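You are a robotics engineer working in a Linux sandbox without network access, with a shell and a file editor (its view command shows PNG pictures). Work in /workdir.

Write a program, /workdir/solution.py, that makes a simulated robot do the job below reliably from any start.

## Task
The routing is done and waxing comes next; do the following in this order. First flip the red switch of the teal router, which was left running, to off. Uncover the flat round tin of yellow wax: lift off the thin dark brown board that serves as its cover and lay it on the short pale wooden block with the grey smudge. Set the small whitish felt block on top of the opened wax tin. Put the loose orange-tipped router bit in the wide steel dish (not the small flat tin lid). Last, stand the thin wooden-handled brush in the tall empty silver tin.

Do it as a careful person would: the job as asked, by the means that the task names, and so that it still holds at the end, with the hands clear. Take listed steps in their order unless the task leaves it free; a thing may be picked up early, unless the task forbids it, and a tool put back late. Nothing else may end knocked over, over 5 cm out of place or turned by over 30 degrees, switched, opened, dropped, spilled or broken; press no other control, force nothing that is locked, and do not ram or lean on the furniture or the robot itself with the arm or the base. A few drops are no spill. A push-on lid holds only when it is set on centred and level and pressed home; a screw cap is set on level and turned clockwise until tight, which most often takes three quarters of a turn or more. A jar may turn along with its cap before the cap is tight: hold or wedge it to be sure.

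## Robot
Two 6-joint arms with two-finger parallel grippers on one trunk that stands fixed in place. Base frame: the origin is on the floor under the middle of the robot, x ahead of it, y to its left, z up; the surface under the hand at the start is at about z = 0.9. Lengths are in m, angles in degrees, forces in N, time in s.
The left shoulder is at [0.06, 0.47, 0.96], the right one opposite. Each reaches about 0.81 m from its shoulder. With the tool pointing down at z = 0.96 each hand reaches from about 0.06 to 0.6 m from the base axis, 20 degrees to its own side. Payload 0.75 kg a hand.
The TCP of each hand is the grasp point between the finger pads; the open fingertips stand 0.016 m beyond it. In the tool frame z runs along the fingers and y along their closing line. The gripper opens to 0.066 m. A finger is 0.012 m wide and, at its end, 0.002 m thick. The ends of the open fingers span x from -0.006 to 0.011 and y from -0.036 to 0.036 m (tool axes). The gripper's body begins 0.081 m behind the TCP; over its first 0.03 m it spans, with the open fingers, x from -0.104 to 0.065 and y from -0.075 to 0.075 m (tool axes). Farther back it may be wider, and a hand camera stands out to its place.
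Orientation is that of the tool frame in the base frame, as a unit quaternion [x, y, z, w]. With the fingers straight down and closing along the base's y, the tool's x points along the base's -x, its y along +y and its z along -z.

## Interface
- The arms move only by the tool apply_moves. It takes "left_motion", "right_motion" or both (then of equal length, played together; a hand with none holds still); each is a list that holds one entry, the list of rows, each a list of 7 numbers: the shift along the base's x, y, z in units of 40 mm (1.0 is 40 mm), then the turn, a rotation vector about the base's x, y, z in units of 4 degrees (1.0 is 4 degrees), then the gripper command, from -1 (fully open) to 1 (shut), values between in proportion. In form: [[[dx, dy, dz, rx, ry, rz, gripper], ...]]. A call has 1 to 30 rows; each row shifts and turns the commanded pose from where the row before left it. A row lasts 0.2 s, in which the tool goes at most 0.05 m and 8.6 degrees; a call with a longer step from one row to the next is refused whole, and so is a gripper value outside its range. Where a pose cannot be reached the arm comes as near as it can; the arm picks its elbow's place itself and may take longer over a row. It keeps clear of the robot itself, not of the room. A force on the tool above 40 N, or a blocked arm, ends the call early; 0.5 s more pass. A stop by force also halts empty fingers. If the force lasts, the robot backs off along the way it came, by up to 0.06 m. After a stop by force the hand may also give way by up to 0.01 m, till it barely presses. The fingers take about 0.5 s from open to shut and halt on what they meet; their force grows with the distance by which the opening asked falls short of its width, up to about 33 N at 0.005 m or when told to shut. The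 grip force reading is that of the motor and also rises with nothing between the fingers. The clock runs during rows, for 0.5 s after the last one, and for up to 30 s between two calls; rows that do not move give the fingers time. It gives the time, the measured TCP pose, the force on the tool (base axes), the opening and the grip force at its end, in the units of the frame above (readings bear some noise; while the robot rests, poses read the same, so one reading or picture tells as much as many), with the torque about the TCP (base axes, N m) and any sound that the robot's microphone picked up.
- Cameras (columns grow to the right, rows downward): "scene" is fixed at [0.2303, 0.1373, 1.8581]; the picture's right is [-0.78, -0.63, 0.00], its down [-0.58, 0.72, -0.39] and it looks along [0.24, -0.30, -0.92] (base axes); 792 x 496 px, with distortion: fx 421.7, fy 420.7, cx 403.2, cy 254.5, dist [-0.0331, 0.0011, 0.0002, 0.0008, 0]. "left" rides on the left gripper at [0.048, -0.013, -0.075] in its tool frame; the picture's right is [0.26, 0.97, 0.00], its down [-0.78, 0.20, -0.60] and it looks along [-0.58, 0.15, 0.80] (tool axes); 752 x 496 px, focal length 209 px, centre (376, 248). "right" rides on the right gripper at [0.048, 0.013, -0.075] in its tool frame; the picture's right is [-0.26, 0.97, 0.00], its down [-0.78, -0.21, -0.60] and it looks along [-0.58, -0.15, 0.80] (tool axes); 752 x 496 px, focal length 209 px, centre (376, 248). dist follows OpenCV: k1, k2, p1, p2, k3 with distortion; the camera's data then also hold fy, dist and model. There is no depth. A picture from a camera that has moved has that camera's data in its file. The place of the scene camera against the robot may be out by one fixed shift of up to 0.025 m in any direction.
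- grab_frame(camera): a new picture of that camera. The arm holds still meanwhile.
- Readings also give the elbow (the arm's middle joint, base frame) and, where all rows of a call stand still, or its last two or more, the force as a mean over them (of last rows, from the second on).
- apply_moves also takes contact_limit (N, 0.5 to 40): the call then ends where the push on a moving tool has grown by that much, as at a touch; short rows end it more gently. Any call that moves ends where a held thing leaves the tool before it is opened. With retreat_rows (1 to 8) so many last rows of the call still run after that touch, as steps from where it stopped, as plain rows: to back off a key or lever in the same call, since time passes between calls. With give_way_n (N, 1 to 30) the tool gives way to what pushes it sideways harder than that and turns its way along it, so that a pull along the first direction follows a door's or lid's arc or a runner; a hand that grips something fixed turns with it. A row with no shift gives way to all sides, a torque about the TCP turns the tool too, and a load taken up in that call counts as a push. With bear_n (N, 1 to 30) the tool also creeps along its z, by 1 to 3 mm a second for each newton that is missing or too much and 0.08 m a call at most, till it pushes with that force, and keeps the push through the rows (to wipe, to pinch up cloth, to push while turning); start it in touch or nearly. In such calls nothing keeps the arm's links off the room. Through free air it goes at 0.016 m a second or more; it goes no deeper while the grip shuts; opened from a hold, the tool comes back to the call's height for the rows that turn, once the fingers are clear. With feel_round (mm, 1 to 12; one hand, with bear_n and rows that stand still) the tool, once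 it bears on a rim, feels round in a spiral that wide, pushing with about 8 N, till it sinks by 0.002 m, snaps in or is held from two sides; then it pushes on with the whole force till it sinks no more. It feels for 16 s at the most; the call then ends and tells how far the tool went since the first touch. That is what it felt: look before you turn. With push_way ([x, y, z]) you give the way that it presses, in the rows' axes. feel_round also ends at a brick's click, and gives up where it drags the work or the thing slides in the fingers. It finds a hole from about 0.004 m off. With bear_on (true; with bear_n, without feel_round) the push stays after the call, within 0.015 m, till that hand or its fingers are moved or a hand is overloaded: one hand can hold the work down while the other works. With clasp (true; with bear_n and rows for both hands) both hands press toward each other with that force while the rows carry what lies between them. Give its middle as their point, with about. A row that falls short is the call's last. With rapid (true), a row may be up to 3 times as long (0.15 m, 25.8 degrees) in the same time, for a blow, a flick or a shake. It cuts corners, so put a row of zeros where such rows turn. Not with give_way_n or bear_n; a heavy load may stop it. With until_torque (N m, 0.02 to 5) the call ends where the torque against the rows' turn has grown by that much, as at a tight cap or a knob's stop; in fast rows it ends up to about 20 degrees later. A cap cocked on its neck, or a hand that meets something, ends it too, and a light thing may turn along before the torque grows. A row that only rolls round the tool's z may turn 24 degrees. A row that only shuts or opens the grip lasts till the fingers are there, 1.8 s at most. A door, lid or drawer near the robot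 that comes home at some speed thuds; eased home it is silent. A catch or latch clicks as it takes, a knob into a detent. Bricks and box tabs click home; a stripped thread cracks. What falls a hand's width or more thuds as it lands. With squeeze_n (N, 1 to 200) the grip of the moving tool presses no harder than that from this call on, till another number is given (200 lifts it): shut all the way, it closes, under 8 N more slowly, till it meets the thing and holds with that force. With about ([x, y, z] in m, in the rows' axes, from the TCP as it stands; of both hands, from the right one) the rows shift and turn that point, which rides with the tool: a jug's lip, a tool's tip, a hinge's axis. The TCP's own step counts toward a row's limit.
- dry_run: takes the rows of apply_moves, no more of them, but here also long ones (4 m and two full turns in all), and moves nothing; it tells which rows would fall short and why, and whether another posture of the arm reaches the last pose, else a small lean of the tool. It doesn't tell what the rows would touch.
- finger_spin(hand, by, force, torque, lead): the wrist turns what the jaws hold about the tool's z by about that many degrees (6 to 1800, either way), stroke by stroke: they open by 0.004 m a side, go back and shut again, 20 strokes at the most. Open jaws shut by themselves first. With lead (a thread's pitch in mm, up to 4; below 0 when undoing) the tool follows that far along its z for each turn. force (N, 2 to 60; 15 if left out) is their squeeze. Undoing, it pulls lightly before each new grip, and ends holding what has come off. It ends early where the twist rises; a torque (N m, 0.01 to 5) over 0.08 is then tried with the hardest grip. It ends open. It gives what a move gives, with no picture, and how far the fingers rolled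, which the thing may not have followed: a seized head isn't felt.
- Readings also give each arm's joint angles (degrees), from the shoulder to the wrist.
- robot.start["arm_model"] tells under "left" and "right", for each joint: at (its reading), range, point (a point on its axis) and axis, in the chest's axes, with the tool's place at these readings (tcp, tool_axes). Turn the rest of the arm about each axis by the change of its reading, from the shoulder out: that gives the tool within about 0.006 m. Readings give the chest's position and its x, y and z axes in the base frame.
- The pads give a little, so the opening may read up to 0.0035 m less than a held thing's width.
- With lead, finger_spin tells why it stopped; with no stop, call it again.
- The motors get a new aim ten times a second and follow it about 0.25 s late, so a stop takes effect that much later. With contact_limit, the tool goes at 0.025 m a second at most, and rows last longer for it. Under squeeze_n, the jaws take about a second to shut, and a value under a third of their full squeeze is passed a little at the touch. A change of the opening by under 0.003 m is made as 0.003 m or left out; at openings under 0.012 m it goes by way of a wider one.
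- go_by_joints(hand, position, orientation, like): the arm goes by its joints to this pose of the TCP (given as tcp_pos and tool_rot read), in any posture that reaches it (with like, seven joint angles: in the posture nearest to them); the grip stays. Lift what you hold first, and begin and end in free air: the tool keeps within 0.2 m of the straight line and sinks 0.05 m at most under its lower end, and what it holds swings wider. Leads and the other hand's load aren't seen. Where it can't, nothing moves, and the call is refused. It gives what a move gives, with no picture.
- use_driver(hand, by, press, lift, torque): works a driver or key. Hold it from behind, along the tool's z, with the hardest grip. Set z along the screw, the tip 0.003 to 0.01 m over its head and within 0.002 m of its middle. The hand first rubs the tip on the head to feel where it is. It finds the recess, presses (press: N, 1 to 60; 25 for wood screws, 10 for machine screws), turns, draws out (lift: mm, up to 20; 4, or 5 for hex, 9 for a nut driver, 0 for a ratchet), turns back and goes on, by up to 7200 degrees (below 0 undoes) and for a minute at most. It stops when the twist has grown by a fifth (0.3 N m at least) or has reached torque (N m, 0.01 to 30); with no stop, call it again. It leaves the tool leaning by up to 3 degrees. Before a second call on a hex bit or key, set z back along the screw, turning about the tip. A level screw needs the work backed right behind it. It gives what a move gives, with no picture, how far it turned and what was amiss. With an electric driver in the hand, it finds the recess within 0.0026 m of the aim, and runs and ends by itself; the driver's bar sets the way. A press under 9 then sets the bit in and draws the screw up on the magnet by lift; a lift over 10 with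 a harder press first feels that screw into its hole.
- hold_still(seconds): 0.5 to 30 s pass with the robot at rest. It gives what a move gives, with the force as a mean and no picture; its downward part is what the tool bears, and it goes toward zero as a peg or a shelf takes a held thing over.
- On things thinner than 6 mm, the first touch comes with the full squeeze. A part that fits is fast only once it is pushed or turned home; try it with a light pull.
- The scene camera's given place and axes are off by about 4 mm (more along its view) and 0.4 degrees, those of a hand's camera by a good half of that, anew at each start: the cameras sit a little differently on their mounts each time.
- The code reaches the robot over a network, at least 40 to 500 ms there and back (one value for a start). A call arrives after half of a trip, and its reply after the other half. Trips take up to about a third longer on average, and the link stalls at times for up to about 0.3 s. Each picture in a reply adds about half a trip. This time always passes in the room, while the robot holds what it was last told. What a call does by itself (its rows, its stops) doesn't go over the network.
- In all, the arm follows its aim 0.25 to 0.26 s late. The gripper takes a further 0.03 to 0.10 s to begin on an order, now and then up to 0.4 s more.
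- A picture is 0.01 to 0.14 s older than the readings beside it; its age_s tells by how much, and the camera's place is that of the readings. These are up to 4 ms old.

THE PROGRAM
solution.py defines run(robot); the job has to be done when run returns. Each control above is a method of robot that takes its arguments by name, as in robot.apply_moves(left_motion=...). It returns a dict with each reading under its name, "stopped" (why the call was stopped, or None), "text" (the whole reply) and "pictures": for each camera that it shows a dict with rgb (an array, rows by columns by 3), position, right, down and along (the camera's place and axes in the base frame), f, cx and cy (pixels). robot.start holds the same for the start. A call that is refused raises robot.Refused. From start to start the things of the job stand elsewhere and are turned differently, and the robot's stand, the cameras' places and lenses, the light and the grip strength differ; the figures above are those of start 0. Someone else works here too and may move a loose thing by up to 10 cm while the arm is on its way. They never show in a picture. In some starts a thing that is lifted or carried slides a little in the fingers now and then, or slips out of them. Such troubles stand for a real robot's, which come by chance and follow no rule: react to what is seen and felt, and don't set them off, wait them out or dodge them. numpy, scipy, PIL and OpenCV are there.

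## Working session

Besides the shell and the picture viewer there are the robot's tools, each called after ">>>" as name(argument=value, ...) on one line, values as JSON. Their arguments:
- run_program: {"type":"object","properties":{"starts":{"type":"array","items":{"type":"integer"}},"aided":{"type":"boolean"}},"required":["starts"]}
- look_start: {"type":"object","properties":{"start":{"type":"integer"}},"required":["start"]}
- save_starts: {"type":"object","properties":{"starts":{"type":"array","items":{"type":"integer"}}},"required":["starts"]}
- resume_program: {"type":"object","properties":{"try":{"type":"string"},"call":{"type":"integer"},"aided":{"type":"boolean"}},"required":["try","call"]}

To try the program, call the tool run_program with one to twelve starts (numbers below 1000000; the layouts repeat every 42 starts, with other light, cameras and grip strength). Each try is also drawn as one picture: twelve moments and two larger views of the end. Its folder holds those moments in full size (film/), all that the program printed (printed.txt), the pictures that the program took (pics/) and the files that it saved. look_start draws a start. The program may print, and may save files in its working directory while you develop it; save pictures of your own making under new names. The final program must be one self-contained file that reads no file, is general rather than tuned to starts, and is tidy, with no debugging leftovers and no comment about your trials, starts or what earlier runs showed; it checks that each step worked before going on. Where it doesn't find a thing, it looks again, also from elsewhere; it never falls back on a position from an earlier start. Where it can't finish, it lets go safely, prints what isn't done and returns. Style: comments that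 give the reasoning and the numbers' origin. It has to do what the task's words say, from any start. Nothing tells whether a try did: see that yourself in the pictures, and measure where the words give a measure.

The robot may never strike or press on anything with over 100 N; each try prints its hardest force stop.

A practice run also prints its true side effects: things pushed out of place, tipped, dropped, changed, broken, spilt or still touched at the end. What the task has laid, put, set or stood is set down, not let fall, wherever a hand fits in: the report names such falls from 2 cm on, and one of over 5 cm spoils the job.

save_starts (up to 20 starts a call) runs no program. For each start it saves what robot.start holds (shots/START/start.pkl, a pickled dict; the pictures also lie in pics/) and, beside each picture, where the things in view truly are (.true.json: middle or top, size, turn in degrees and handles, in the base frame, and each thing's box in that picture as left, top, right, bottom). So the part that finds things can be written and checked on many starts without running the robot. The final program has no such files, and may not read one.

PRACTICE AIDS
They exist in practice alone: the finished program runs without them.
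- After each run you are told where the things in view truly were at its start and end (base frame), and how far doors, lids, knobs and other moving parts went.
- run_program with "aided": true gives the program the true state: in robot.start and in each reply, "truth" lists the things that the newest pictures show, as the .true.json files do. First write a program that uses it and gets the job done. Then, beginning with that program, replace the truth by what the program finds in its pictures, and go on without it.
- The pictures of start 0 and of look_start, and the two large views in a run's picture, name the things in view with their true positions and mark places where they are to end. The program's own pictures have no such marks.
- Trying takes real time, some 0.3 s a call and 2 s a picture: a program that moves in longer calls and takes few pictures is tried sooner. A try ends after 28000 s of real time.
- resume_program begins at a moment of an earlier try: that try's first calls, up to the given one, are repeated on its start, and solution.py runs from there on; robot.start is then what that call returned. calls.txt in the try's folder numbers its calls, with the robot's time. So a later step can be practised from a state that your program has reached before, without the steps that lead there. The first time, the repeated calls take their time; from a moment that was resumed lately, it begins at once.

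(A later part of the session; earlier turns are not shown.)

```bash
cd /workdir; cat src/e_planner.py
```

```text
# ---------------------------------------------------------------- planning

DESTINATION = {'board': 'block', 'felt': 'wax tin', 'bit': 'dish', 'brush': 'tall tin'}
WIDTH = {'board': 0.05, 'felt': 0.045, 'bit': 0.018, 'brush': 0.013}        # where it is gripped
GAPE = {'board': WIDEST, 'felt': WIDEST, 'bit': 0.046, 'brush': 0.042}      # jaws on the way in and out
STAND_OFF = 0.07        # back along the fingers: from there the hand's camera sees the thing between them
ROOM = 0.02             # a gap that is safe with all errors of sight and motion together
UP = np.array([0.0, 0.0, 1.0])
# Out to the side and high: the scene camera sees past the arm, and the other arm has the bench to itself.
PARK = np.array([-35, -18, 80, 0, 112, -5]) * DEG
SWING = np.array([0.6, 0.6, 0.45, 0.2, 0.25, 0.12])     # how far each joint carries the hand, per radian

# Where a tool does its work, the way it goes on from there (as offsets), and where its load is to end.
Station = namedtuple('Station', 'cost side tool leg into', defaults=[None])
NOWHERE = Station(np.inf, None, None, None)


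def grasps(name, pose):
    """Ways to take a thing: the tool's poses, the thing's poses in the tool, and their drawbacks.

    The jaws close across the thing's narrow side (y) and may tilt about that line. For a thing in a
    corner they may also come skewed or, for the felt, canted sideways: closing squares it up.
    """
    standing = name == 'bit' and pose[2, 2] > 0.7
    # The board and felt are best held in the middle. The brush is held where 0.1 m of its handle
    # stays free to go into the tin. The bit is held by its head; standing, from any side.
    places = {'board': [0, -0.02, 0.02, -0.04, 0.04], 'felt': [0, -0.01, 0.01, -0.02, 0.02],
              'brush': [0.03, 0.052, 0, -0.04, -0.07], 'bit': [0]}[name]
    skews = np.arange(0, 180, 15) if standing else [0, -12, 12, -24, 24] if name == 'felt' else [0, -10, 10]
    along, skew, cant, tilt, flip = combinations(places, np.array(skews) * DEG, [0, -0.16, 0.16] if name == 'felt' else [0],
                                                 np.arange(-72, 73, 8) * DEG, [0, np.pi])
    drawback = 2 * ((along - places[0]) / SKINS[name][:, 0].max()) ** 2 + 0.5 * tilt ** 2 + 8 * np.abs(cant)
    if standing:
        pose = pose @ turn('z', skew)
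        seat = pose @ shift(z=0.02)
    else:
        drawback += (skew / (12 * DEG)) ** 2
        if name == 'bit':       # lying, it is spun about its axis so that x points down
            pose = pose @ turn('z', np.arctan2(-pose[2, 1], -pose[2, 0]))
        seat = (pose @ shift(z=0.02) @ turn('y', -90 * DEG) if name == 'bit' else pose @ shift(along)) @ turn('z', skew)
    # The lower corner of the 12 mm wide fingertips goes to 3 mm over the board's underside (the tin
    # is below), 5 mm over the felt's (less for the lower finger when canted), and right down to the
    # bench for the brush, which is 8 mm thin. The bit's head lies 7 mm inside the tips.
    lowest = {'board': -0.003, 'felt': -0.005, 'brush': -0.0035, 'bit': -0.008}[name]
    inside = 0.007 if name == 'bit' else 0.0
    height = lowest + 0.006 * np.abs(np.sin(tilt)) + inside * np.cos(tilt) + 0.02 * np.abs(cant)
    tools = (seat @ shift(z=np.maximum(height, 0) if name == 'bit' else height) @ turn('x', cant)
             @ pointing(0.0, tilt, flip) @ shift(-PAD_X, 0, inside - TIP))
    return tools, squared(inv(tools) @ pose), drawback


def squared(grips):
    """A thing's poses in the tool once the pads have centred it and turned its sides parallel to them."""
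    across = grips[..., :3, 1]
    axis = np.cross(across, np.sign(across[..., 1:2]) * [0, 1, 0])
    turned = Rotation.from_rotvec(unit(axis) * np.arcsin(length(axis))[..., None]).as_matrix()
    tips = np.array([PAD_X, 0, TIP])
    offset = np.einsum('...ij,...j->...i', turned, grips[..., :3, 3] - tips)
    return pose_of((tips + offset) * [1, 0, 1], turned @ grips[..., :3, :3])


def settled(name, poses, level):
    """The poses moved up or down till the thing just touches a surface at this level."""
    return shift(z=level - place(poses, SKINS[name])[..., 2].min(-1)) @ poses


def goals(name, destination):
    """Poses in which a thing may be let go at its destination, and their drawbacks."""
    over = shift(*destination[:3, 3]) @ turn('z', np.arctan2(destination[1, 0], destination[0, 0]))
    yaws = np.arange(0, 360, 15) * DEG
    if name == 'board':         # best along the block and in its middle
        yaw, slide, lean = combinations(yaws, [0, -0.025, 0.025], np.array([0, -6, 6]) * DEG)
        poses = settled(name, over @ shift(slide) @ turn('z', yaw) @ turn('y', lean), BLOCK_TOP)
        return poses, 1.2 * np.abs(np.sin(yaw)) + 30 * np.abs(slide) + 15 * np.abs(lean)
    if name == 'felt':
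        yaw, lean = combinations(yaws, np.array([0, -8, 8, -16, 16]) * DEG)
        return settled(name, over @ turn('z', yaw) @ turn('y', lean), WAX_TOP), 8 * np.abs(lean)
    if name == 'bit':           # laid down: on its 6 mm shank it would topple as the jaws open
        yaw, lean = combinations(yaws, np.array([-90, -80, -70, -60, 60, 70, 80, 90]) * DEG)
        poses = settled(name, over @ turn('z', yaw) @ turn('y', lean) @ shift(z=-0.01), DISH_FLOOR)
        return poses, 5 * np.cos(lean) ** 2
    # Bristles up. Crossing the tin's axis at half its depth, the handle keeps off both rim and wall.
    yaw, lean = combinations(yaws, np.array([0, -9, 9, -18, 18]) * DEG)
    poses = settled(name, over @ turn('z', yaw) @ turn('y', lean - 90 * DEG) @ shift(0.086 - 0.042), TIN_FLOOR)
    return poses, 6 * lean ** 2


def strain(joints):
    """How awkward postures are: near the joints' ends or with the forearm rolled over; inf if impossible."""
    margin = np.minimum(joints - LOWEST, HIGHEST - joints)
    cost = (np.clip(1 - margin / (15 * DEG), 0, 1) ** 2).sum(-1) + 0.15 * joints[..., 3] ** 2
    return np.where(margin.min(-1) < 0, np.inf, cost)


def smooth(joints):
    """Whether no joint leaps along a way (the last axis but one), as it would round its range's end."""
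    return np.abs(np.diff(joints, axis=-2)).max((-1, -2)) < 50 * DEG


def tightness(gaps, room):
    return np.clip(1 - gaps / room, 0, None) ** 2


def cheapest(bounds, full_cost, batch, patience):
    """The index with the least full cost, and that cost, given lower bounds; None if all are inf."""
    order = np.argsort(bounds)[:np.isfinite(bounds).sum()]
    best, least = None, np.inf
    for first in range(0, min(len(order), 12 * patience), batch):
        some = order[first:first + batch]
        if bounds[some[0]] >= least - 0.2 - first / patience:   # the longer the search, the less is left to gain
            break
        costs = full_cost(some)
        if costs.min() < least:
            best, least = some[costs.argmin()], costs.min()
    return best, least


class Planner:
    """Chooses grasps, set-downs, viewpoints and ways, all in true joints and poses."""

    def __init__(self, belief):
        self.belief = belief
        self.whim = 0       # grows with each failure, so that a plan that failed is not simply repeated

    def bias(self, side, tools, like):
        """What counts against tool poses besides their merits: chance, and being far from one already reached."""
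        bias = self.whim * self.belief.random.random(len(tools))
        return bias if like is None else np.minimum(60 * apart(tools, like.tool), 2) + 2 * (side != like.side)

    def joints(self, side, tools):
        return joints_for(side, shift(*-self.belief.errors[side][6:]) @ tools)

    def distances(self, points, name):
        """From points to a thing, as far as they are within twice ROOM of it."""
        pose = self.belief.where(name)
        extent = place(pose, SKINS[name])
        near = ((points > extent.min(0) - 2 * ROOM) & (points < extent.max(0) + 2 * ROOM)).all(-1)
        distance, local = np.full(near.shape, 2 * ROOM), place(inv(pose), points[near])
        distance[near] = np.min([solid.distance(local) for solid in self.belief.shapes[name]], 0)
        return distance

    def gaps(self, side, joints, opening, load=None, grips=None, touch=()):
        """The gap (up to twice ROOM) to the bench, the clutter and each thing, for each set of joints.

        What is listed in touch may be met by the fingertips and the load, but not by the rest.
        """
        belief = self.belief
        _, fore, tool = links(side, joints.reshape(-1, 6))
        hand = gripper_skin(opening)
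        hand = hand[np.argsort(hand[:, 2])]
        firm = len(FOREARM_SKIN) + (hand[:, 2] < -0.012).sum()
        parts = [place(fore, FOREARM_SKIN), place(tool, hand)]
        if load:
            parts.append(place(tool @ np.broadcast_to(grips, joints.shape[:-1] + (4, 4)).reshape(-1, 4, 4), SKINS[load]))
        cloud = np.concatenate(parts, 1) + belief.errors[side][6:]
        # The load may start out touching its neighbours, so it is granted the error of sight.
        slack = np.where(np.arange(cloud.shape[1]) < len(FOREARM_SKIN) + len(hand), 0, 0.005)
        gaps = [(cloud[..., 2] - BENCH + slack)[:, :firm if 'bench' in touch else None].min(1),
                np.maximum(belief.clutter_distance(cloud).min(1), 0.008)]       # known only roughly: never a bar
        for name in belief.things():
            if name != load and name not in belief.holder:
                some = slice(firm if name in touch else None)
                gaps.append((self.distances(cloud[:, some], name) + slack[some]).min(1))
        return np.minimum(gaps, 2 * ROOM).T.reshape(joints.shape[:-1] + (-1,))

    def leg_cost(self, side, tools, offsets, *hand):
        """The cost of straight legs from tool poses through these offsets (pose, step, xyz)."""
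        joints = self.joints(side, shift(*np.moveaxis(offsets, -1, 0)) @ tools[:, None])
        gaps = self.gaps(side, joints, *hand).min(1)
        cost = strain(joints).max(1) / 2 + 6 * tightness(gaps, ROOM).sum(1)
        return np.where((gaps.min(1) > 0.002) & smooth(joints), cost, np.inf)

    def station_cost(self, side, name, tools, grips, into=None):
        """The cost of taking or leaving a thing at tool poses, and the loaded leg's best corners for each.

        The empty hand comes or goes along its fingers; the load goes up, and back if something is overhead.
        """
        back = -tools[:, None, :3, 2]
        touch = ('bench', name, into or ('wax tin' if name == 'board' else None))
        cost = self.leg_cost(side, tools, back * np.array([[0], [0.015], [0.04], [STAND_OFF]]), GAPE[name], None, None, touch)
        steps = np.array([[0], [0.3], [0.6], [1]])
        if into == 'tall tin':      # along the brush, till its end is 25 mm over the rim
            ways = [(tools @ grips)[:, None, :3, 0] * (0.012 + 0.098 * steps)]
        else:
            ways = [0.012 * UP + 0.05 * steps * unit(way) for way in (UP + 0 * back, back, back * [1, 1, 0] + 0.1 * UP)]
        loaded = np.full((len(ways), len(tools)), np.inf)
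        for i, way in enumerate(ways[:1 if into == 'dish' else None]):
            worth = np.isfinite(cost) & (loaded.min(0) > 1)
            if worth.any():
                loaded[i, worth] = 0.2 * i + self.leg_cost(side, tools[worth], way[worth], WIDTH[name], name,
                                                           grips[worth, None], touch)
        return cost + loaded.min(0), np.array(ways)[loaded.argmin(0), np.arange(len(tools))][:, [0, -1]]

    def bound(self, side, tools):
        """A quick lower bound of station_cost."""
        return (strain(self.joints(side, tools @ shift(z=-STAND_OFF))) + strain(self.joints(side, tools))) / 2

    def pick(self, name, targets, into, like=None):
        """The best station to take a thing so that it can be left at one of the targets.

        With like, a station that the hand has already gone to, those near it are preferred.
        """
        best = NOWHERE
        for side in SIDES:
            tools, grips, costs = grasps(name, self.belief.where(name))
            costs = costs + self.bias(side, tools, like)
            usable = np.isfinite(self.bound(side, tools))
            tools, grips, costs = tools[usable], grips[usable], costs[usable]
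            _, firsts, kind = np.unique(grips.reshape(-1, 16).round(3), axis=0, return_index=True, return_inverse=True)
            onward = (self.bound(side, targets[0] @ inv(grips[firsts])[:, None]) + targets[1]).min(1, initial=np.inf)[kind]
            legs, leaving = np.zeros((len(tools), 2, 3)), {}

            def full_cost(some):
                cost, legs[some] = self.station_cost(side, name, tools[some], grips[some])
                cost += costs[some]
                total = np.full(len(some), np.inf)
                for k in np.argsort(cost + onward[some])[:6]:
                    if cost[k] + onward[some[k]] < min(best.cost, total.min() - 0.2):
                        key = kind[some[k]]
                        leaving[key] = leaving.get(key) or self.leave(side, name, grips[some[k]], targets, into)
                        total[k] = cost[k] + leaving[key].cost
                return total

            bounds = costs + self.bound(side, tools) + onward
            i, cost = cheapest(np.where(bounds < best.cost, bounds, np.inf), full_cost, 40, 200)
            if cost < best.cost:
                best = Station(cost, side, tools[i], legs[i], into)
        return best

    def leave(self, side, name, grip, targets, into, like=None):
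        """The best station to let go of a thing that is held like this."""
        tools = targets[0] @ inv(grip)
        flaws = targets[1] + (self.bias(side, tools, like) if like else 0)
        legs = np.zeros((len(tools), 2, 3))

        def full_cost(some):
            cost, legs[some] = self.station_cost(side, name, tools[some], np.tile(grip, (len(some), 1, 1)), into)
            return cost + flaws[some]

        i, cost = cheapest(self.bound(side, tools) + flaws, full_cost, 6, 20)
        return NOWHERE if i is None else Station(cost, side, tools[i], legs[i], into)

    def choose(self, name, plan):
        """Plan for the thing's destination or, if that is awkward, for a stopover on the bench."""
        targets = goals(name, self.belief.where(DESTINATION[name]))
        best = plan(targets, DESTINATION[name])
        if best.cost > 4:
            stopover = plan(self.stopovers(name, targets), 'bench')
            best = stopover if stopover.cost + 3 + 3 * self.whim < best.cost else best
        return best

    def stopovers(self, name, targets):
        """Poses on free bench where a thing can be put down and taken anew, and the cost of going on from each."""
        belief = self.belief
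        x, y, yaw = combinations(np.arange(0.36, 0.7, 0.04), np.arange(-0.4, 0.41, 0.04), np.arange(0, 360, 30) * DEG)
        poses = shift(x, y) @ turn('z', yaw) @ resting(name, lean=BIT_LYING if name == 'bit' else np.eye(4))
        skins = place(poses, SKINS[name])
        gaps = np.min([belief.clutter_distance(skins)] + [self.distances(skins, other) for other in belief.things()
                                                          if other != name], (0, 2))
        poses = poses[(gaps > 1.7 * ROOM) & belief.mapped(belief.bare, skins).all(1)]
        _, grips, drawback = grasps(name, np.eye(4) if name != 'bit' else BIT_LYING)
        grips, drawback = grips[drawback < 0.7], drawback[drawback < 0.7]
        flaws = np.min([self.bound(side, poses[:, None] @ inv(grips)) + drawback
                        + (self.bound(side, targets[0] @ inv(grips)[:, None]) + targets[1]).min(1) for side in SIDES], (0, 2))
        # The router is the one tall thing: beside it the hand has no choice of how to come.
        flaws += 8 * tightness(length((poses - belief.where('router'))[:, :2, 3]), 0.25)
        best = np.argsort(flaws)[:150]
        return poses[best], flaws[best]

    def flip(self, like=None):
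        """The best station for the shut fingertips over the switch; its leg is the stroke downwards."""
        # The tips come between the paddle (0.147 m up) and the collar (0.168), 10 mm off the housing,
        # and go down and a little outwards, for leverage, to where the paddle's top is when it is off.
        azimuth, tilt, roll = (a * DEG for a in combinations(np.arange(-45, 46, 15), np.arange(50, 91, 5), np.arange(0, 360, 30)))
        tools = self.belief.where('router') @ shift(-0.046, 0, 0.157) @ pointing(azimuth, tilt, roll) @ shift(-PAD_X, 0, -TIP)
        drawback = 2 * azimuth ** 2 + 4 * (tilt - 65 * DEG) ** 2 + 0.7 * np.cos(roll) ** 2
        stroke, best = rotate(self.belief.where('router'), np.array([-0.004, 0, -0.026])), NOWHERE
        for side in SIDES:
            flaws = drawback + self.bias(side, tools, like)

            def full_cost(some):
                back = -tools[some, None, :3, 2]
                way = back * np.array([[STAND_OFF], [0.03], [0], [0]]) + np.array([[0], [0], [0], [1]]) * stroke
                return (flaws[some] + self.leg_cost(side, tools[some], way, 0, None, None, ['router'])
                        + self.leg_cost(side, tools[some], back * [[STAND_OFF], [0.06]], WIDEST))

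            i, cost = cheapest(self.bound(side, tools) + flaws, full_cost, 20, 100)
            if cost < best.cost:
                best = Station(cost, side, tools[i], stroke)
        return best

    def drag(self, name, like=None):
        """The best station to slide a flat thing out of a corner, with the shut fingertips pressed on its top."""
        belief, pose = self.belief, self.belief.where(name)
        others = [other for other in belief.things() if other != name]
        heading, far = combinations(np.arange(0, 360, 15) * DEG, [0.04, 0.07, 0.1, 0.13])
        ways = far[:, None] * np.c_[np.cos(heading), np.sin(heading), 0 * far]
        swept = place(pose, SKINS[name]) + (ways[:, None] * np.linspace(0.15, 1, 7)[:, None])[:, :, None]
        gaps = np.min([belief.clutter_distance(swept)] + [self.distances(swept, other) for other in others], (0, 3))
        merit = (6 * far + 2 * tightness(gaps, ROOM / 2).max(1) + 3 * tightness(gaps[:, -1], 2 * ROOM)
                 + 25 * tightness(length((pose[:3, 3] + ways - belief.where('router')[:3, 3])[:, :2]), 0.2))
        # The bench is known to go on where it has been seen bare, and under the thing itself.
        on_bench = belief.mapped(belief.bare, swept[:, -1]).mean(1) > 0.6
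        usable = np.flatnonzero(on_bench & (gaps.min(1) > -0.001))
        usable = usable[np.argsort(merit[usable])[:8]]
        way, along, azimuth, tilt, roll = combinations(usable, [0, -0.015, 0.015], np.arange(0, 360, 20) * DEG,
                                                       np.array([15, 30, 45, 55]) * DEG, np.arange(0, 360, 90) * DEG)
        spots = (pose @ shift(along, 0, SKINS[name][:, 2].max() + 0.005 * np.sin(tilt) * np.abs(np.cos(roll))))[:, :3, 3]
        tools, best = shift(*spots.T) @ pointing(azimuth, tilt, roll) @ shift(-PAD_X, 0, -TIP), NOWHERE
        for side in SIDES:
            flaws = merit[way] + 60 * np.abs(along) + tilt ** 2 + self.bias(side, tools, like)

            def full_cost(some):
                back, onward = -tools[some, None, :3, 2], ways[way[some], None]
                legs = [back * [[STAND_OFF], [0.03]], onward * [[0], [0.3], [0.6], [1]], onward + back * STAND_OFF]
                return (flaws[some] + self.leg_cost(side, tools[some], np.hstack(legs), 0, None, None, [name, 'bench'])
                        + self.leg_cost(side, tools[some], back * [[STAND_OFF], [0.06]], WIDEST) / 2)

            i, cost = cheapest(self.bound(side, tools) + flaws, full_cost, 40, 200)
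            if cost < best.cost:
                best = Station(cost, side, tools[i], ways[way[i]])
        return best

    def peek(self, station, name):
        """Joints near a set-down from which the hand's camera sees the destination past load and fingers."""
        belief, side = self.belief, station.side
        offsets = np.array(combinations(*[np.arange(-0.12, 0.121, 0.03)] * 2, [0, 0.04, 0.08]))
        tools = shift(*(station.leg[1][:, None] + offsets)) @ station.tool
        rim = place(belief.where(station.into), SKINS[station.into][SKINS[station.into][:, 2] > 0][::2])
        points, camera = place(inv(tools), rim).reshape(-1, 3), belief.poses[side + ' camera']
        seen = place(inv(camera), points)
        shown = (np.abs(seen[:, :2]) < seen[:, 2:] * [1.6, 1.05]).all(1)      # the field of view, less a margin
        for solid, pose in ([(solid, belief.poses[name]) for solid in SHAPES[name]]
                            + [(FINGERS[s], shift(y=s * WIDTH[name] / 2)) for s in FINGERS]):
            shown &= ~solid.hides(place(inv(pose), camera[None, :3, 3])[0], place(inv(pose), points))
        joints = self.joints(side, tools)
        flaws = 5 * np.maximum(0.85 - shown.reshape(len(tools), -1).mean(1), 0) + 8 * length(offsets.T) + strain(joints) / 2
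        i, _ = cheapest(flaws, lambda some: flaws[some] + 10 * tightness(
            self.gaps(side, joints[some], WIDTH[name], name, belief.poses[name]), 1.5 * ROOM).sum(1), 10, 100)
        return joints[i]

    def viewpoint(self, side, point):
        """Joints from which this hand's camera sees a point from above; None if there are none."""
        azimuth, tilt, away = combinations(np.arange(-120, 121, 15) * DEG, np.array([0, 15, 30, 45]) * DEG, [0.16, 0.22, 0.28])
        joints = self.joints(side, shift(*point) @ pointing(azimuth, tilt) @ shift(0.03, 0, -away))
        flaws = strain(joints) + tilt + 6 * np.abs(away - 0.2) + self.whim * self.belief.random.random(len(tilt))
        for i in np.argsort(flaws)[:np.isfinite(flaws).sum()]:
            eye = (tool_at(side, joints[i]) @ self.belief.mount[side])[None, :3, 3]
            hidden = any(solid.hides(place(inv(pose), eye)[0], place(inv(pose), point[None]))[0]
                         for owner, solid, pose in self.belief.blockers(None) if owner == 'router')
            if not hidden and self.gaps(side, joints[i][None], WIDEST).min() > 1.9 * ROOM:
                return joints[i]

    def route(self, side, goal, *hand):
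        """Joint waypoints to the goal (up and back, across, down again), and the least gap between the ends."""
        def gaps_along(a, b):
            way = np.linspace(a, b, int(length((b - a) * SWING) / 0.02) + 2)
            return self.gaps(side, way, *hand).min(1)

        def cost(a, b):
            gaps = gaps_along(a, b)
            return length((b - a) * SWING) * (3 + (30 * tightness(gaps, 2 * ROOM) + 600 * tightness(gaps, 0.012)).mean())

        def detours(joints):
            tool = tool_at(side, joints)
            up, back = combinations([0, 0.04, 0.09, 0.15, 0.22], [0, 0.07, 0.15])
            offsets = np.outer(UP, up) + np.outer(unit((shoulder(side) - tool[:3, 3]) * [1, 1, 0]), back)
            vias = np.vstack([joints, np.clip(joints_for(side, shift(*offsets[:, 1:]) @ tool), LOWEST, HIGHEST), PARK])
            return vias, np.array([cost(joints, via) for via in vias])

        start = self.belief.true_joints(side)
        (outs, out_costs), (ins, in_costs) = detours(start), detours(goal)
        a, b = combinations(np.arange(len(outs)), np.arange(len(ins)))
        ends = out_costs[a] + in_costs[b]
        i, _ = cheapest(ends + 3 * length((outs[a] - ins[b]) * SWING),
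                        lambda some: ends[some] + cost(outs[a[some[0]]], ins[b[some[0]]]), 1, 200)
        way = [start, outs[a[i]], ins[b[i]], goal]
        gaps = np.concatenate([gaps_along(*leg) for leg in zip(way, way[1:])])
        return np.array(way[1:]), gaps.min() - min(0, gaps[0], gaps[-1])
```

```bash
cd /workdir; cat src/f_arms.py src/g_job.py
```

```text
# ---------------------------------------------------------------- moving

class Trouble(Exception):
    """Something did not go as planned."""


ROW_UNITS = np.array([0.04] * 3 + [4 * DEG] * 3)
BRISK, STEADY, GENTLE = 0.75, 0.35, 0.14                # paces, as shares of the longest step a row may take


def play_and_droop(joints):
    """How far short of its command friction stops each joint, and how far the arm's weight turns it on.

    Measured by stepping each joint to and fro. At the shoulder both grow with the wrist's reach.
    """
    reach = UPPER_ARM * np.sin(joints[1] + CRANK) + FOREARM * np.sin(joints[1] + joints[2])
    return np.array([[0.1, 0.48 + 1.45 * reach, 0.5, 0.12, 0.18, 0.1], [0, 3.1 * reach, 0.3, 0, 0, 0]]) * DEG


def row_share(steps):
    return np.maximum(length(steps[:, :3]) / 0.05, length(steps[:, 3:]) / (8.6 * DEG))


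class Arms:
    """Turns ways in true joints into rows that make up for the joints' errors and play."""

    def __init__(self, robot, belief, planner):
        self.robot, self.belief, self.planner = robot, belief, planner
        self.slack = {side: np.zeros(6) for side in SIDES}      # where each command stands in the play, -1 to 1
        self.clicked = False
        self.jaws = {side: -1.0 for side in SIDES}

    def send(self, side, steps):
        rows = np.c_[steps / ROW_UNITS, np.full(len(steps), self.jaws[side])]
        reply = self.robot.apply_moves(**{side + '_motion': [rows.tolist()]})
        self.belief.read(reply)
        self.clicked |= 'click' in reply['text']
        if reply['stopped']:
            self.slack[side] = np.zeros(6)
            raise Trouble(reply['stopped'])

    def set_jaws(self, side, opening):
        jaws = 1 - 2 * opening / WIDEST
        if jaws != self.jaws[side]:
            self.jaws[side] = jaws
            self.send(side, np.zeros((2, 6)))

    def follow(self, side, waypoints, pace):
        """Go through these joints, easing in and out."""
        corners = np.vstack([self.belief.joints[side], waypoints - self.belief.errors[side][:6]])
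        way = np.vstack([np.linspace(a, b, 20, endpoint=False) for a, b in zip(corners, corners[1:])] + [corners[-1]])
        tools = tool_at(side, way)
        sizes = np.maximum(row_share(step_between(tools[:-1], tools[1:])), np.abs(np.diff(way, axis=0)).max(1) / (12 * DEG))
        marks = np.r_[0, np.cumsum(sizes + 1e-9)]
        count = int(marks[-1] / pace) + 3
        speeds = np.minimum(np.minimum(np.arange(count), np.arange(count)[::-1]) + 0.5, 2)
        way = np.stack([np.interp(np.r_[0, np.cumsum(speeds)] / speeds.sum(), marks / marks[-1], q) for q in way.T], -1)
        slack = [self.slack[side]]
        for step in np.diff(way, axis=0):       # a joint that turns back by 0.1 degrees has its play taken up
            slack.append(np.clip(slack[-1] + 2 * step / (0.1 * DEG), -1, 1))
        play, droop = np.moveaxis([play_and_droop(joints) for joints in way], 1, 0)
        aims = tool_at(side, way + play * slack - droop)
        steps = step_between(aims[:-1], aims[1:])
        parts = np.ceil(row_share(steps) / 0.97 + 1e-9).astype(int)
        steps = np.repeat(steps / parts[:, None], parts, 0)
        self.slack[side] = slack[-1]
        for rows in np.array_split(steps, (len(steps) + 29) // 30):
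            self.send(side, rows)

    def reach(self, side, tool, pace=GENTLE, within=0.002, tries=3):
        """Go straight to a tool pose, and correct what is left; returns how far off it stays."""
        for _ in range(tries):
            here = self.belief.where(side)
            if apart(here, tool) > within:
                joints = self.planner.joints(side, bend(here, np.outer([0.25, 0.5, 0.75, 1], step_between(here, tool))))
                if not smooth(np.vstack([self.belief.true_joints(side), joints])):
                    raise Trouble('the arm has no straight way there')
                self.follow(side, joints, pace)
            miss = apart(self.belief.where(side), tool)
            if miss > 0.012:        # more than friction explains: pushing on would only press harder
                break
        return miss

    def press_till_click(self, side, lowest):
        """Move the command on downwards, about 5 N at a time, and a last time after the click; then take it back."""
        step, count = np.array([[0, 0, -0.0025, 0, 0, 0]] * 2), 0
        while count < 7 and self.belief.where(side)[2, 3] > lowest:
            count, done = count + 1, self.clicked
            self.send(side, step)
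            if done:
                break
        self.send(side, -step * count)

    def travel(self, side, goal):
        """Go to these joints by a free way, with whatever the hand holds."""
        belief = self.belief
        if length((goal - belief.true_joints(side)) * SWING) > 0.004:
            load = belief.load(side)
            waypoints, gap = self.planner.route(side, goal, belief.opening[side], load, belief.poses.get(load))
            if gap < -0.001:
                raise Trouble('no free way for the %s arm' % side)
            self.follow(side, waypoints, BRISK if gap > ROOM else STEADY)

    def park(self, *sides):
        for side in sides or SIDES:
            if length((PARK - self.belief.true_joints(side)) * SWING) > 0.06:
                self.travel(side, PARK)


# ---------------------------------------------------------------- the job

OTHER = {'left': 'right', 'right': 'left'}
# Spots on the bench at which the hands look to survey it; the first of each side covers its half.
SURVEY = {side: [np.array([x, -sign * y, BENCH]) for x, y in [(0.5, 0.2), (0.42, 0), (0.62, 0.3), (0.6, 0.1), (0.4, 0.35)]]
          for side, sign in SIDES.items()}
ATTEMPTS = 8
CORNERED = 9        # a grasp that costs more than this has only a few millimetres to spare


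class Job:
    def __init__(self, robot):
        self.robot = robot
        self.belief = Belief(robot.start)
        self.planner = Planner(self.belief)
        self.arms = Arms(robot, self.belief, self.planner)
        self.view = None
        self.drags = 0

    # ---- looking

    def look(self, camera, *wanted, everywhere=False):
        """Take a picture and learn from it; whether it shows the first of the wanted things."""
        picture = self.robot.grab_frame(camera=camera)['pictures'][camera]
        self.view, seen = self.belief.observe(camera, picture, wanted, everywhere)
        return bool(wanted) and wanted[0] in seen

    def go(self, side, joints):
        self.arms.park(OTHER[side])
        self.arms.travel(side, joints)

    def look_at(self, side, point, *wanted, everywhere=False):
        joints = self.planner.viewpoint(side, point)
        if joints is None or self.belief.load(side):
            return False
        self.arms.set_jaws(side, WIDEST)
        self.go(side, joints)
        return self.look(side, *wanted, everywhere=everywhere)

    def overview(self, *wanted, everywhere=False):
        self.arms.park()
        seen = self.look('scene', *wanted, everywhere=everywhere)
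        self.belief.map_bench(self.view)
        return seen

    def survey(self):
        """Find the things from above, and tie each arm to them by a look of its own."""
        self.overview(*SHAPES)
        self.find('router')
        for side in SIDES:
            self.look_at(side, SURVEY[side][0], *SHAPES)
        self.overview(*SHAPES)
        for name in SHAPES:         # all of them have to be steered round from the start
            self.find(name)
        return True

    def find(self, name):
        """Make sure that a thing's place is known: look round where it was, then all over the bench."""
        belief = self.belief
        if belief.knows(name):
            return
        if name in belief.poses:
            point = belief.where(name)[:3, 3]
            for side in sorted(SIDES, key=lambda side: length(point - shoulder(side))):
                if self.look_at(side, point, name):
                    return
        if self.overview(name, everywhere=True):
            return
        for spots in zip(*SURVEY.values()):
            for side, point in zip(SIDES, spots):
                if self.look_at(side, point, name, everywhere=True):
                    return
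        raise Trouble('the %s is nowhere to be seen' % name)

    def close_in(self, name, station, plan):
        """Go to just short of a station and look, planning anew till the plan holds from close by."""
        for _ in range(5):
            if station is NOWHERE:
                raise Trouble('no hand can get at the %s' % name)
            side = station.side
            self.go(side, self.planner.joints(side, station.tool @ shift(z=-STAND_OFF)))
            self.arms.set_jaws(side, WIDEST)
            if not self.look(side, name):
                self.belief.missing.add(name)
                raise Trouble('the %s is not where it was' % name)
            before, station = station, plan(station)
            if station.side == side and apart(station.tool, before.tool) < 0.015:
                return station
        raise Trouble('the %s does not keep still' % name)

    def home_in(self, name, station):
        """Come to 30 mm from a station and look once more; the station's tool pose as it then is."""
        pose = self.belief.where(name)
        self.arms.reach(station.side, station.tool @ shift(z=-0.03), STEADY, within=0.003, tries=2)
        if not self.look(station.side, name) or apart(self.belief.where(name), pose) > 0.012:
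            raise Trouble('the %s has moved' % name)
        return self.belief.where(name) @ inv(pose) @ station.tool

    def back_off(self, side):
        """Draw the empty hand back along its fingers, as far as the arm allows, and open it."""
        tools = self.belief.where(side) @ shift(z=-STAND_OFF * np.array([1, 0.7, 0.4]))
        for tool in tools[np.isfinite(strain(self.planner.joints(side, tools)))][:1]:
            self.arms.reach(side, tool, STEADY, tries=1)
        self.arms.set_jaws(side, WIDEST)

    # ---- the switch

    def switch_is_off(self):
        """By the last picture: whether red shows where the paddle's end is when it is right down."""
        self.view.blockers = [body for body in self.view.blockers if body[0] != 'router']
        end = PADDLE_OFF.spots[0][PADDLE_OFF.spots[0][:, 0] < -0.053]
        return (self.view.share_of('red', place(self.belief.where('router'), end)) or 0) > 0.6

    def switch_off(self):
        belief, arms = self.belief, self.arms
        self.find('router')
        station = self.close_in('router', self.planner.flip(), self.planner.flip)
        if self.switch_is_off():
            return True
        side = station.side
        arms.set_jaws(side, 0)
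        tool = self.home_in('router', station)
        if arms.reach(side, tool) > 0.007:
            raise Trouble('the fingertips did not get over the switch')
        arms.clicked = False
        arms.reach(side, shift(*station.leg) @ tool, tries=1)
        # A stiff switch presses the router down on its springs, by up to 14 mm, before it goes over.
        arms.press_till_click(side, tool[2, 3] + station.leg[2] - 0.012)
        belief.shapes['router'][-1] = PADDLE_OFF
        self.back_off(side)
        return self.look(side, 'router') and self.switch_is_off()

    # ---- taking and leaving things

    def slide_out(self, name):
        """Slide a cornered thing into the open; False if there is no way to."""
        def plan(like=None):
            return self.planner.drag(name, like)

        station = plan()
        if station is NOWHERE:
            return False
        self.drags += 1
        station = self.close_in(name, station, plan)
        self.arms.set_jaws(station.side, 0)
        tool = self.home_in(name, station)
        self.arms.reach(station.side, tool)
        pressed = shift(z=-0.007) @ tool         # the arm gives about 1 mm for each newton
        self.arms.follow(station.side, self.planner.joints(station.side, shift(*np.outer(station.leg, np.linspace(0, 1, 5))) @ pressed), GENTLE)
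        self.belief.put(name, shift(*station.leg) @ self.belief.where(name), RESTING_SPREAD)
        self.back_off(station.side)
        self.look(station.side, name)
        return True

    def take(self, name):
        """Grip a thing and lift it; False if it had to be slid out of a corner first."""
        belief, arms, planner = self.belief, self.arms, self.planner

        def plan(like=None):
            return planner.choose(name, lambda targets, into: planner.pick(name, targets, into, like))

        station = plan()
        if station.cost > CORNERED + 4 * self.drags and name != 'bit' and self.slide_out(name):
            return False
        station = self.close_in(name, station, plan)
        side = station.side
        arms.set_jaws(side, GAPE[name])
        tool = self.home_in(name, station)
        if arms.reach(side, tool) > 0.007:
            raise Trouble('the fingers did not get round the %s' % name)
        belief.handled.add(name)
        if name == 'felt':
            belief.shapes[name] = USED_FELT
        arms.set_jaws(side, 0)
        if not -0.007 < belief.opening[side] - WIDTH[name] < 0.004:     # it reads up to 3.5 mm too small
            raise Trouble('the fingers missed the %s' % name)
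        hand, pose = belief.where(side), belief.where(name)
        if name == 'bit':       # round, so any spin will do: the one that has its y along the closing line
            pose = pose @ turn('z', np.arctan2(-pose[:3, 0] @ hand[:3, 1], pose[:3, 1] @ hand[:3, 1]))
        belief.put(name, hand @ squared(inv(hand) @ pose), HELD_SPREAD, side)
        for corner, pace in zip(station.leg, (GENTLE, STEADY)):
            arms.reach(side, shift(*corner) @ tool, pace, tries=1)
        return True

    def leave(self, name, choose):
        """Carry a held thing to where it is to go, following that if it is moved, and set it down."""
        belief, arms, planner = self.belief, self.arms, self.planner
        side = belief.holder[name]

        def plan(like=None):
            if belief.opening[side] < 0.003:
                raise Trouble('the %s has slipped out' % name)
            station = choose(name, lambda targets, into: planner.leave(side, name, belief.poses[name], targets, into, like))
            if station is NOWHERE:
                raise Trouble('the %s cannot be set down as it is held' % name)
            return station

        self.look(side, name)
        station = plan()
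        if station.into != 'bench':
            self.go(side, planner.peek(station, name))
            if not self.look(side, station.into, name) and not self.look('scene', station.into):
                raise Trouble('the %s is not where it was' % station.into)
            station = plan(station)
        for _ in range(4):
            self.go(side, planner.joints(side, shift(*station.leg[1]) @ station.tool))
            self.look(side, name, station.into)
            if station.into in belief.missing:
                raise Trouble('the %s has been moved' % station.into)
            before, station = station, plan(station)
            if apart(station.tool, before.tool) < 0.015:
                break
        arms.reach(side, shift(*station.leg[1]) @ station.tool, within=0.004, tries=2)
        if arms.reach(side, shift(*station.leg[0]) @ station.tool, within=0.003, tries=2) > 0.015:
            raise Trouble('the %s is caught on something' % name)
        # Aiming 2 mm too low sets the thing down for certain, with a few newtons.
        arms.reach(side, shift(z=-0.002) @ station.tool, within=0.006, tries=2)
        belief.put(name, belief.where(name), LOOSE_SPREAD)
        arms.set_jaws(side, GAPE[name])
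        self.back_off(side)
        if not self.look(side, name):
            belief.missing.add(name)

    def in_place(self, name):
        """Whether a thing was seen, since it was let go, resting well inside its destination."""
        belief = self.belief
        if not belief.knows(name) or name in belief.holder or name not in belief.handled:
            return False
        pose, destination = belief.where(name), belief.where(DESTINATION[name])
        x, y, z = (inv(destination) @ pose)[:3, 3]
        if name == 'board':
            return abs(x) < 0.05 and abs(y) < 0.018 and abs(z - 0.016) < 0.006
        if name == 'felt':
            return np.hypot(x, y) < 0.022 and abs(z - 0.025) < 0.008
        if name == 'bit':
            return np.hypot(x, y) < 0.06
        foot = (pose @ shift(-0.086) - destination)[:3, 3]
        return pose[2, 0] > 0.7 and length(foot[:2]) < 0.034 and foot[2] < -0.02

    def transfer(self, name):
        belief = self.belief
        self.overview(name, *SHAPES)
        self.find(name)
        if self.in_place(name):
            return True
        self.find(DESTINATION[name])
        if name in belief.holder or self.take(name):
            self.leave(name, self.planner.choose)
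        return self.in_place(name)

    # ---- keeping at it

    def recover(self):
        """After trouble, free each hand that holds nothing, so that the step can begin anew."""
        belief, arms = self.belief, self.arms
        for side in SIDES:
            name = belief.load(side)
            if name and belief.opening[side] > 0.003:
                continue
            if name:        # it has slipped out, and lies somewhere below
                belief.put(name, shift(*belief.where(name)[:2, 3]) @ RESTS[name][-1][0], RESTING_SPREAD)
                belief.missing.add(name)
            elif belief.opening[side] > 0.003 and arms.jaws[side] == 1:       # shut on something, where it lies
                arms.set_jaws(side, min(WIDEST, belief.opening[side] + 0.025))
            if self.planner.gaps(side, belief.true_joints(side), belief.opening[side]).min() < ROOM:
                self.back_off(side)
            arms.set_jaws(side, WIDEST)

    def persist(self, step, *details):
        """Do a step again and again till it tells that it has worked; whether it did."""
        troubled = False
        for attempt in range(ATTEMPTS):
            self.planner.whim = 0.5 * attempt
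            try:
                if troubled:
                    self.recover()
                troubled = False
                if step(*details):
                    return True
            except (Trouble, self.robot.Refused) as trouble:
                print('Trouble:', trouble)
                troubled = True
        return False

    def clear_away(self):
        """Set down on the bench whatever is still held, and take the hands away."""
        def on_the_bench(name, plan):
            return plan(self.planner.stopovers(name, goals(name, self.belief.where(DESTINATION[name]))), 'bench')

        self.recover()
        for name in filter(None, map(self.belief.load, SIDES)):
            self.leave(name, on_the_bench)
        self.arms.park()
        return True


def run(robot):
    job = Job(robot)
    steps = [('find the things', job.survey), ('switch the router off', job.switch_off)]
    steps += [('move the %s to the %s' % pair, job.transfer, pair[0]) for pair in DESTINATION.items()]
    # Later steps may have disturbed earlier ones, so each thing is looked at once more with the hands away.
    steps += [('check the %s' % name, job.transfer, name) for name in DESTINATION]
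    while steps and job.persist(*steps[0][1:]):
        steps.pop(0)
    job.persist(job.clear_away)
    print('Not done: ' + ', '.join(step[0] for step in steps) if steps else 'All done.')
```

```bash
cd /workdir; cat src/z_dev.py d ed.py
```

```text
# ================= dev wrapper
import pickle, time, traceback
np.set_printoptions(precision=2, suppress=True, linewidth=220)
_TN={'router':'plunge router','board':'walnut scrap','wax tin':'open wax tin','block':'maple offcut','dish':'steel parts dish','tall tin':'brush tin','bit':'widest router bit','brush':'glue brush','felt':'hard felt block'}
_print=print; _DBG=open('dbg.txt','w')
def print(*a,**k):
    _print(*a,file=_DBG,flush=True)
    if a and isinstance(a[0],str) and any(w in a[0] for w in('TROUBLE','STOPPED','END','All done','Not done','Traceback')): _S['out']=_S.get('out',0)+1; (_S['out']<6 or 'END' in a[0] or 'done' in a[0] or 'Traceback' in a[0]) and _print(*a)
_LOG=[]; _S={'n':0,'truth':{}, 't':0}
def _snap(B):
    d={k:copy.deepcopy(v) for k,v in B.__dict__.items() if k not in('shapes','clutter','bare','random')}
    d['off']=B.shapes['router'][-1] is PADDLE_OFF; d['used']=B.shapes['felt'] is USED_FELT
    return d
class _Robot:
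    def __init__(s,r): s.r=r; s.start=r.start; s.Refused=r.Refused
    def __getattr__(s,k):
        def f(**kw):
            r=getattr(s.r,k)(**kw); _S['n']+=1; _S['t']=r.get('t',_S['t'])
            if 'truth' in r: _S['truth']={x['name']:x for x in r['truth']}
            _LOG.append(('call',_S['n'],k,kw,{a:(b if a!='pictures' else {c:{u:v for u,v in p.items() if u!='rgb'} for c,p in b.items()}) for a,b in r.items()}))
            if r.get('stopped'): print('   STOPPED',_S['n'],r['stopped'][:80])
            extra=[l for l in r.get('text','').split('\n') if not l.startswith(('left','right','chest','t:','taken'))]
            extra=[l for l in extra if not l.startswith('stop')]
            if extra: print('   TEXT',_S['n'],extra)
            return r
        return f
_observe=Belief.observe
def _obs(B,camera,picture,wanted=(),everywhere=False):
    sn=_snap(B); t=time.process_time(); old={n:B.where(n) for n in B.things()}
    view,seen=_observe(B,camera,picture,wanted,everywhere)
    _LOG.append(('obs',_S['n'],camera,sn,wanted,everywhere,seen,_snap(B)))
    o=''
    for n in SHAPES:
        if n in B.poses and (n in wanted or n in B.holder):
            m,sh=view.match(n,B.shapes[n],B.where(n)); x=_S['truth'].get(_TN[n]); mv=apart(old[n],B.where(n))*1e3 if n in old else 99
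            if len(wanted)>3 and n in seen and mv<10 and n!=wanted[0] and (not x or length((B.where(n)[:3,3]-x['centre'])[:2])<.008): continue
            if len(wanted)>3 and sh<.15 and n not in B.missing: continue
            e=np.round((B.where(n)[:3,3]-x['centre']+[0,0,.105*(n=='router')])*1e3).astype(int) if x else ''
            o+=f" {n}{'' if n in seen else '?'}{'!' if n in B.missing else ''} {m:.2f}/{sh:.1f} mv{mv:.0f} e{e}"
    print(f"{_S['n']:3d} t{_S['t']:.0f} look {camera} {time.process_time()-t:.1f}s",o,'UNKNOWN %s'%[n for n in SHAPES if n not in B.poses] if len(B.things())<9 else '',flush=True)
    return view,seen
Belief.observe=_obs
_reach=Arms.reach
def _rch(A,side,tool,*a,**k):
    n=_S['n']; m=_reach(A,side,tool,*a,**k); e=step_between(tool,A.belief.where(side))
    print(f"{_S['n']:3d}   reach x{_S['n']-n} miss {m*1e3:.1f}",np.round(e[:3]*1e3,1),'F',_LOG[-1][4].get(side+'_contact_force') if _LOG[-1][0]=='call' else '')
    return m
Arms.reach=_rch
_jaws=Arms.set_jaws
def _jw(A,side,o):
    n=_S['n']; _jaws(A,side,o)
    if _S['n']>n and o==0: print(f"{_S['n']:3d}   shut {A.belief.opening[side]*1e3:.1f}")
Arms.set_jaws=_jw
def _desc(P,st): return 'NOWHERE' if st is NOWHERE else '%s cost %.1f az %.0f tilt %.0f q %s into %s leg %s'%(st.side,st.cost,np.arctan2(st.tool[1,2],st.tool[0,2])/DEG,np.arccos(-st.tool[2,2])/DEG,np.round(P.joints(st.side,st.tool)/DEG).astype(int),st.into,np.round(np.reshape(st.leg,(-1,3))[-1]*1e3).astype(int))
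def _wrap(k):
    f=getattr(Planner,k)
    def g(P,*a,**kw):
        t=time.process_time(); _S['d']=_S.get('d',0)+1
        try: r=f(P,*a,**kw)
        finally: _S['d']-=1
        if not _S['d']:
            if k=='route': print(f"{_S['n']:3d}   route {a[0]} gap {r[1]*1e3:.0f} {time.process_time()-t:.1f}s")
            else: print(f"{_S['n']:3d} {k} {a[0] if k=='pick' else ''} {_desc(P,r)} {time.process_time()-t:.1f}s")
        return r
    setattr(Planner,k,g)
for _k in('pick','leave','flip','route','drag'): _wrap(_k)
_tinit=Trouble.__init__
def _ti(s,*a):
    if 'stopped' not in a[0]: print(f"{_S['n']:3d} TROUBLE",*a)
    _tinit(s,*a)
Trouble.__init__=_ti
_run=run
def run(robot):
    t=time.time(); st=robot.start
    _LOG.append(('call',0,'start',{},{a:(b if a!='pictures' else {c:{u:v for u,v in p.items() if u!='rgb'} for c,p in b.items()}) for a,b in st.items()}))
    try: _run(_Robot(robot))
    except Exception: print(traceback.format_exc())
    finally:
        pickle.dump(_LOG,open('log.pkl','wb')); print('END sim %.0f real %.0f cpu %.0f'%(_S['t'],time.time()-t,time.process_time()))
#!/bin/bash
r=$(ls -d /workdir/runs/$(printf %03d $((10#${1%.*})))_start${1#*.})
awk -v a=$2 -v b=$3 '$1+0>=a && $1+0<=b' $r/dbg.txt | grep -v " route " | cut -c1-${4:-190}
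def rep(p,a,b,n=1):
    p='src/'+p if '/' not in p else p
    s=open(p).read(); assert s.count(a)>=1,(p,a); assert n!=1 or s.count(a)==1,('many',p,a); open(p,'w').write(s.replace(a,b))
```

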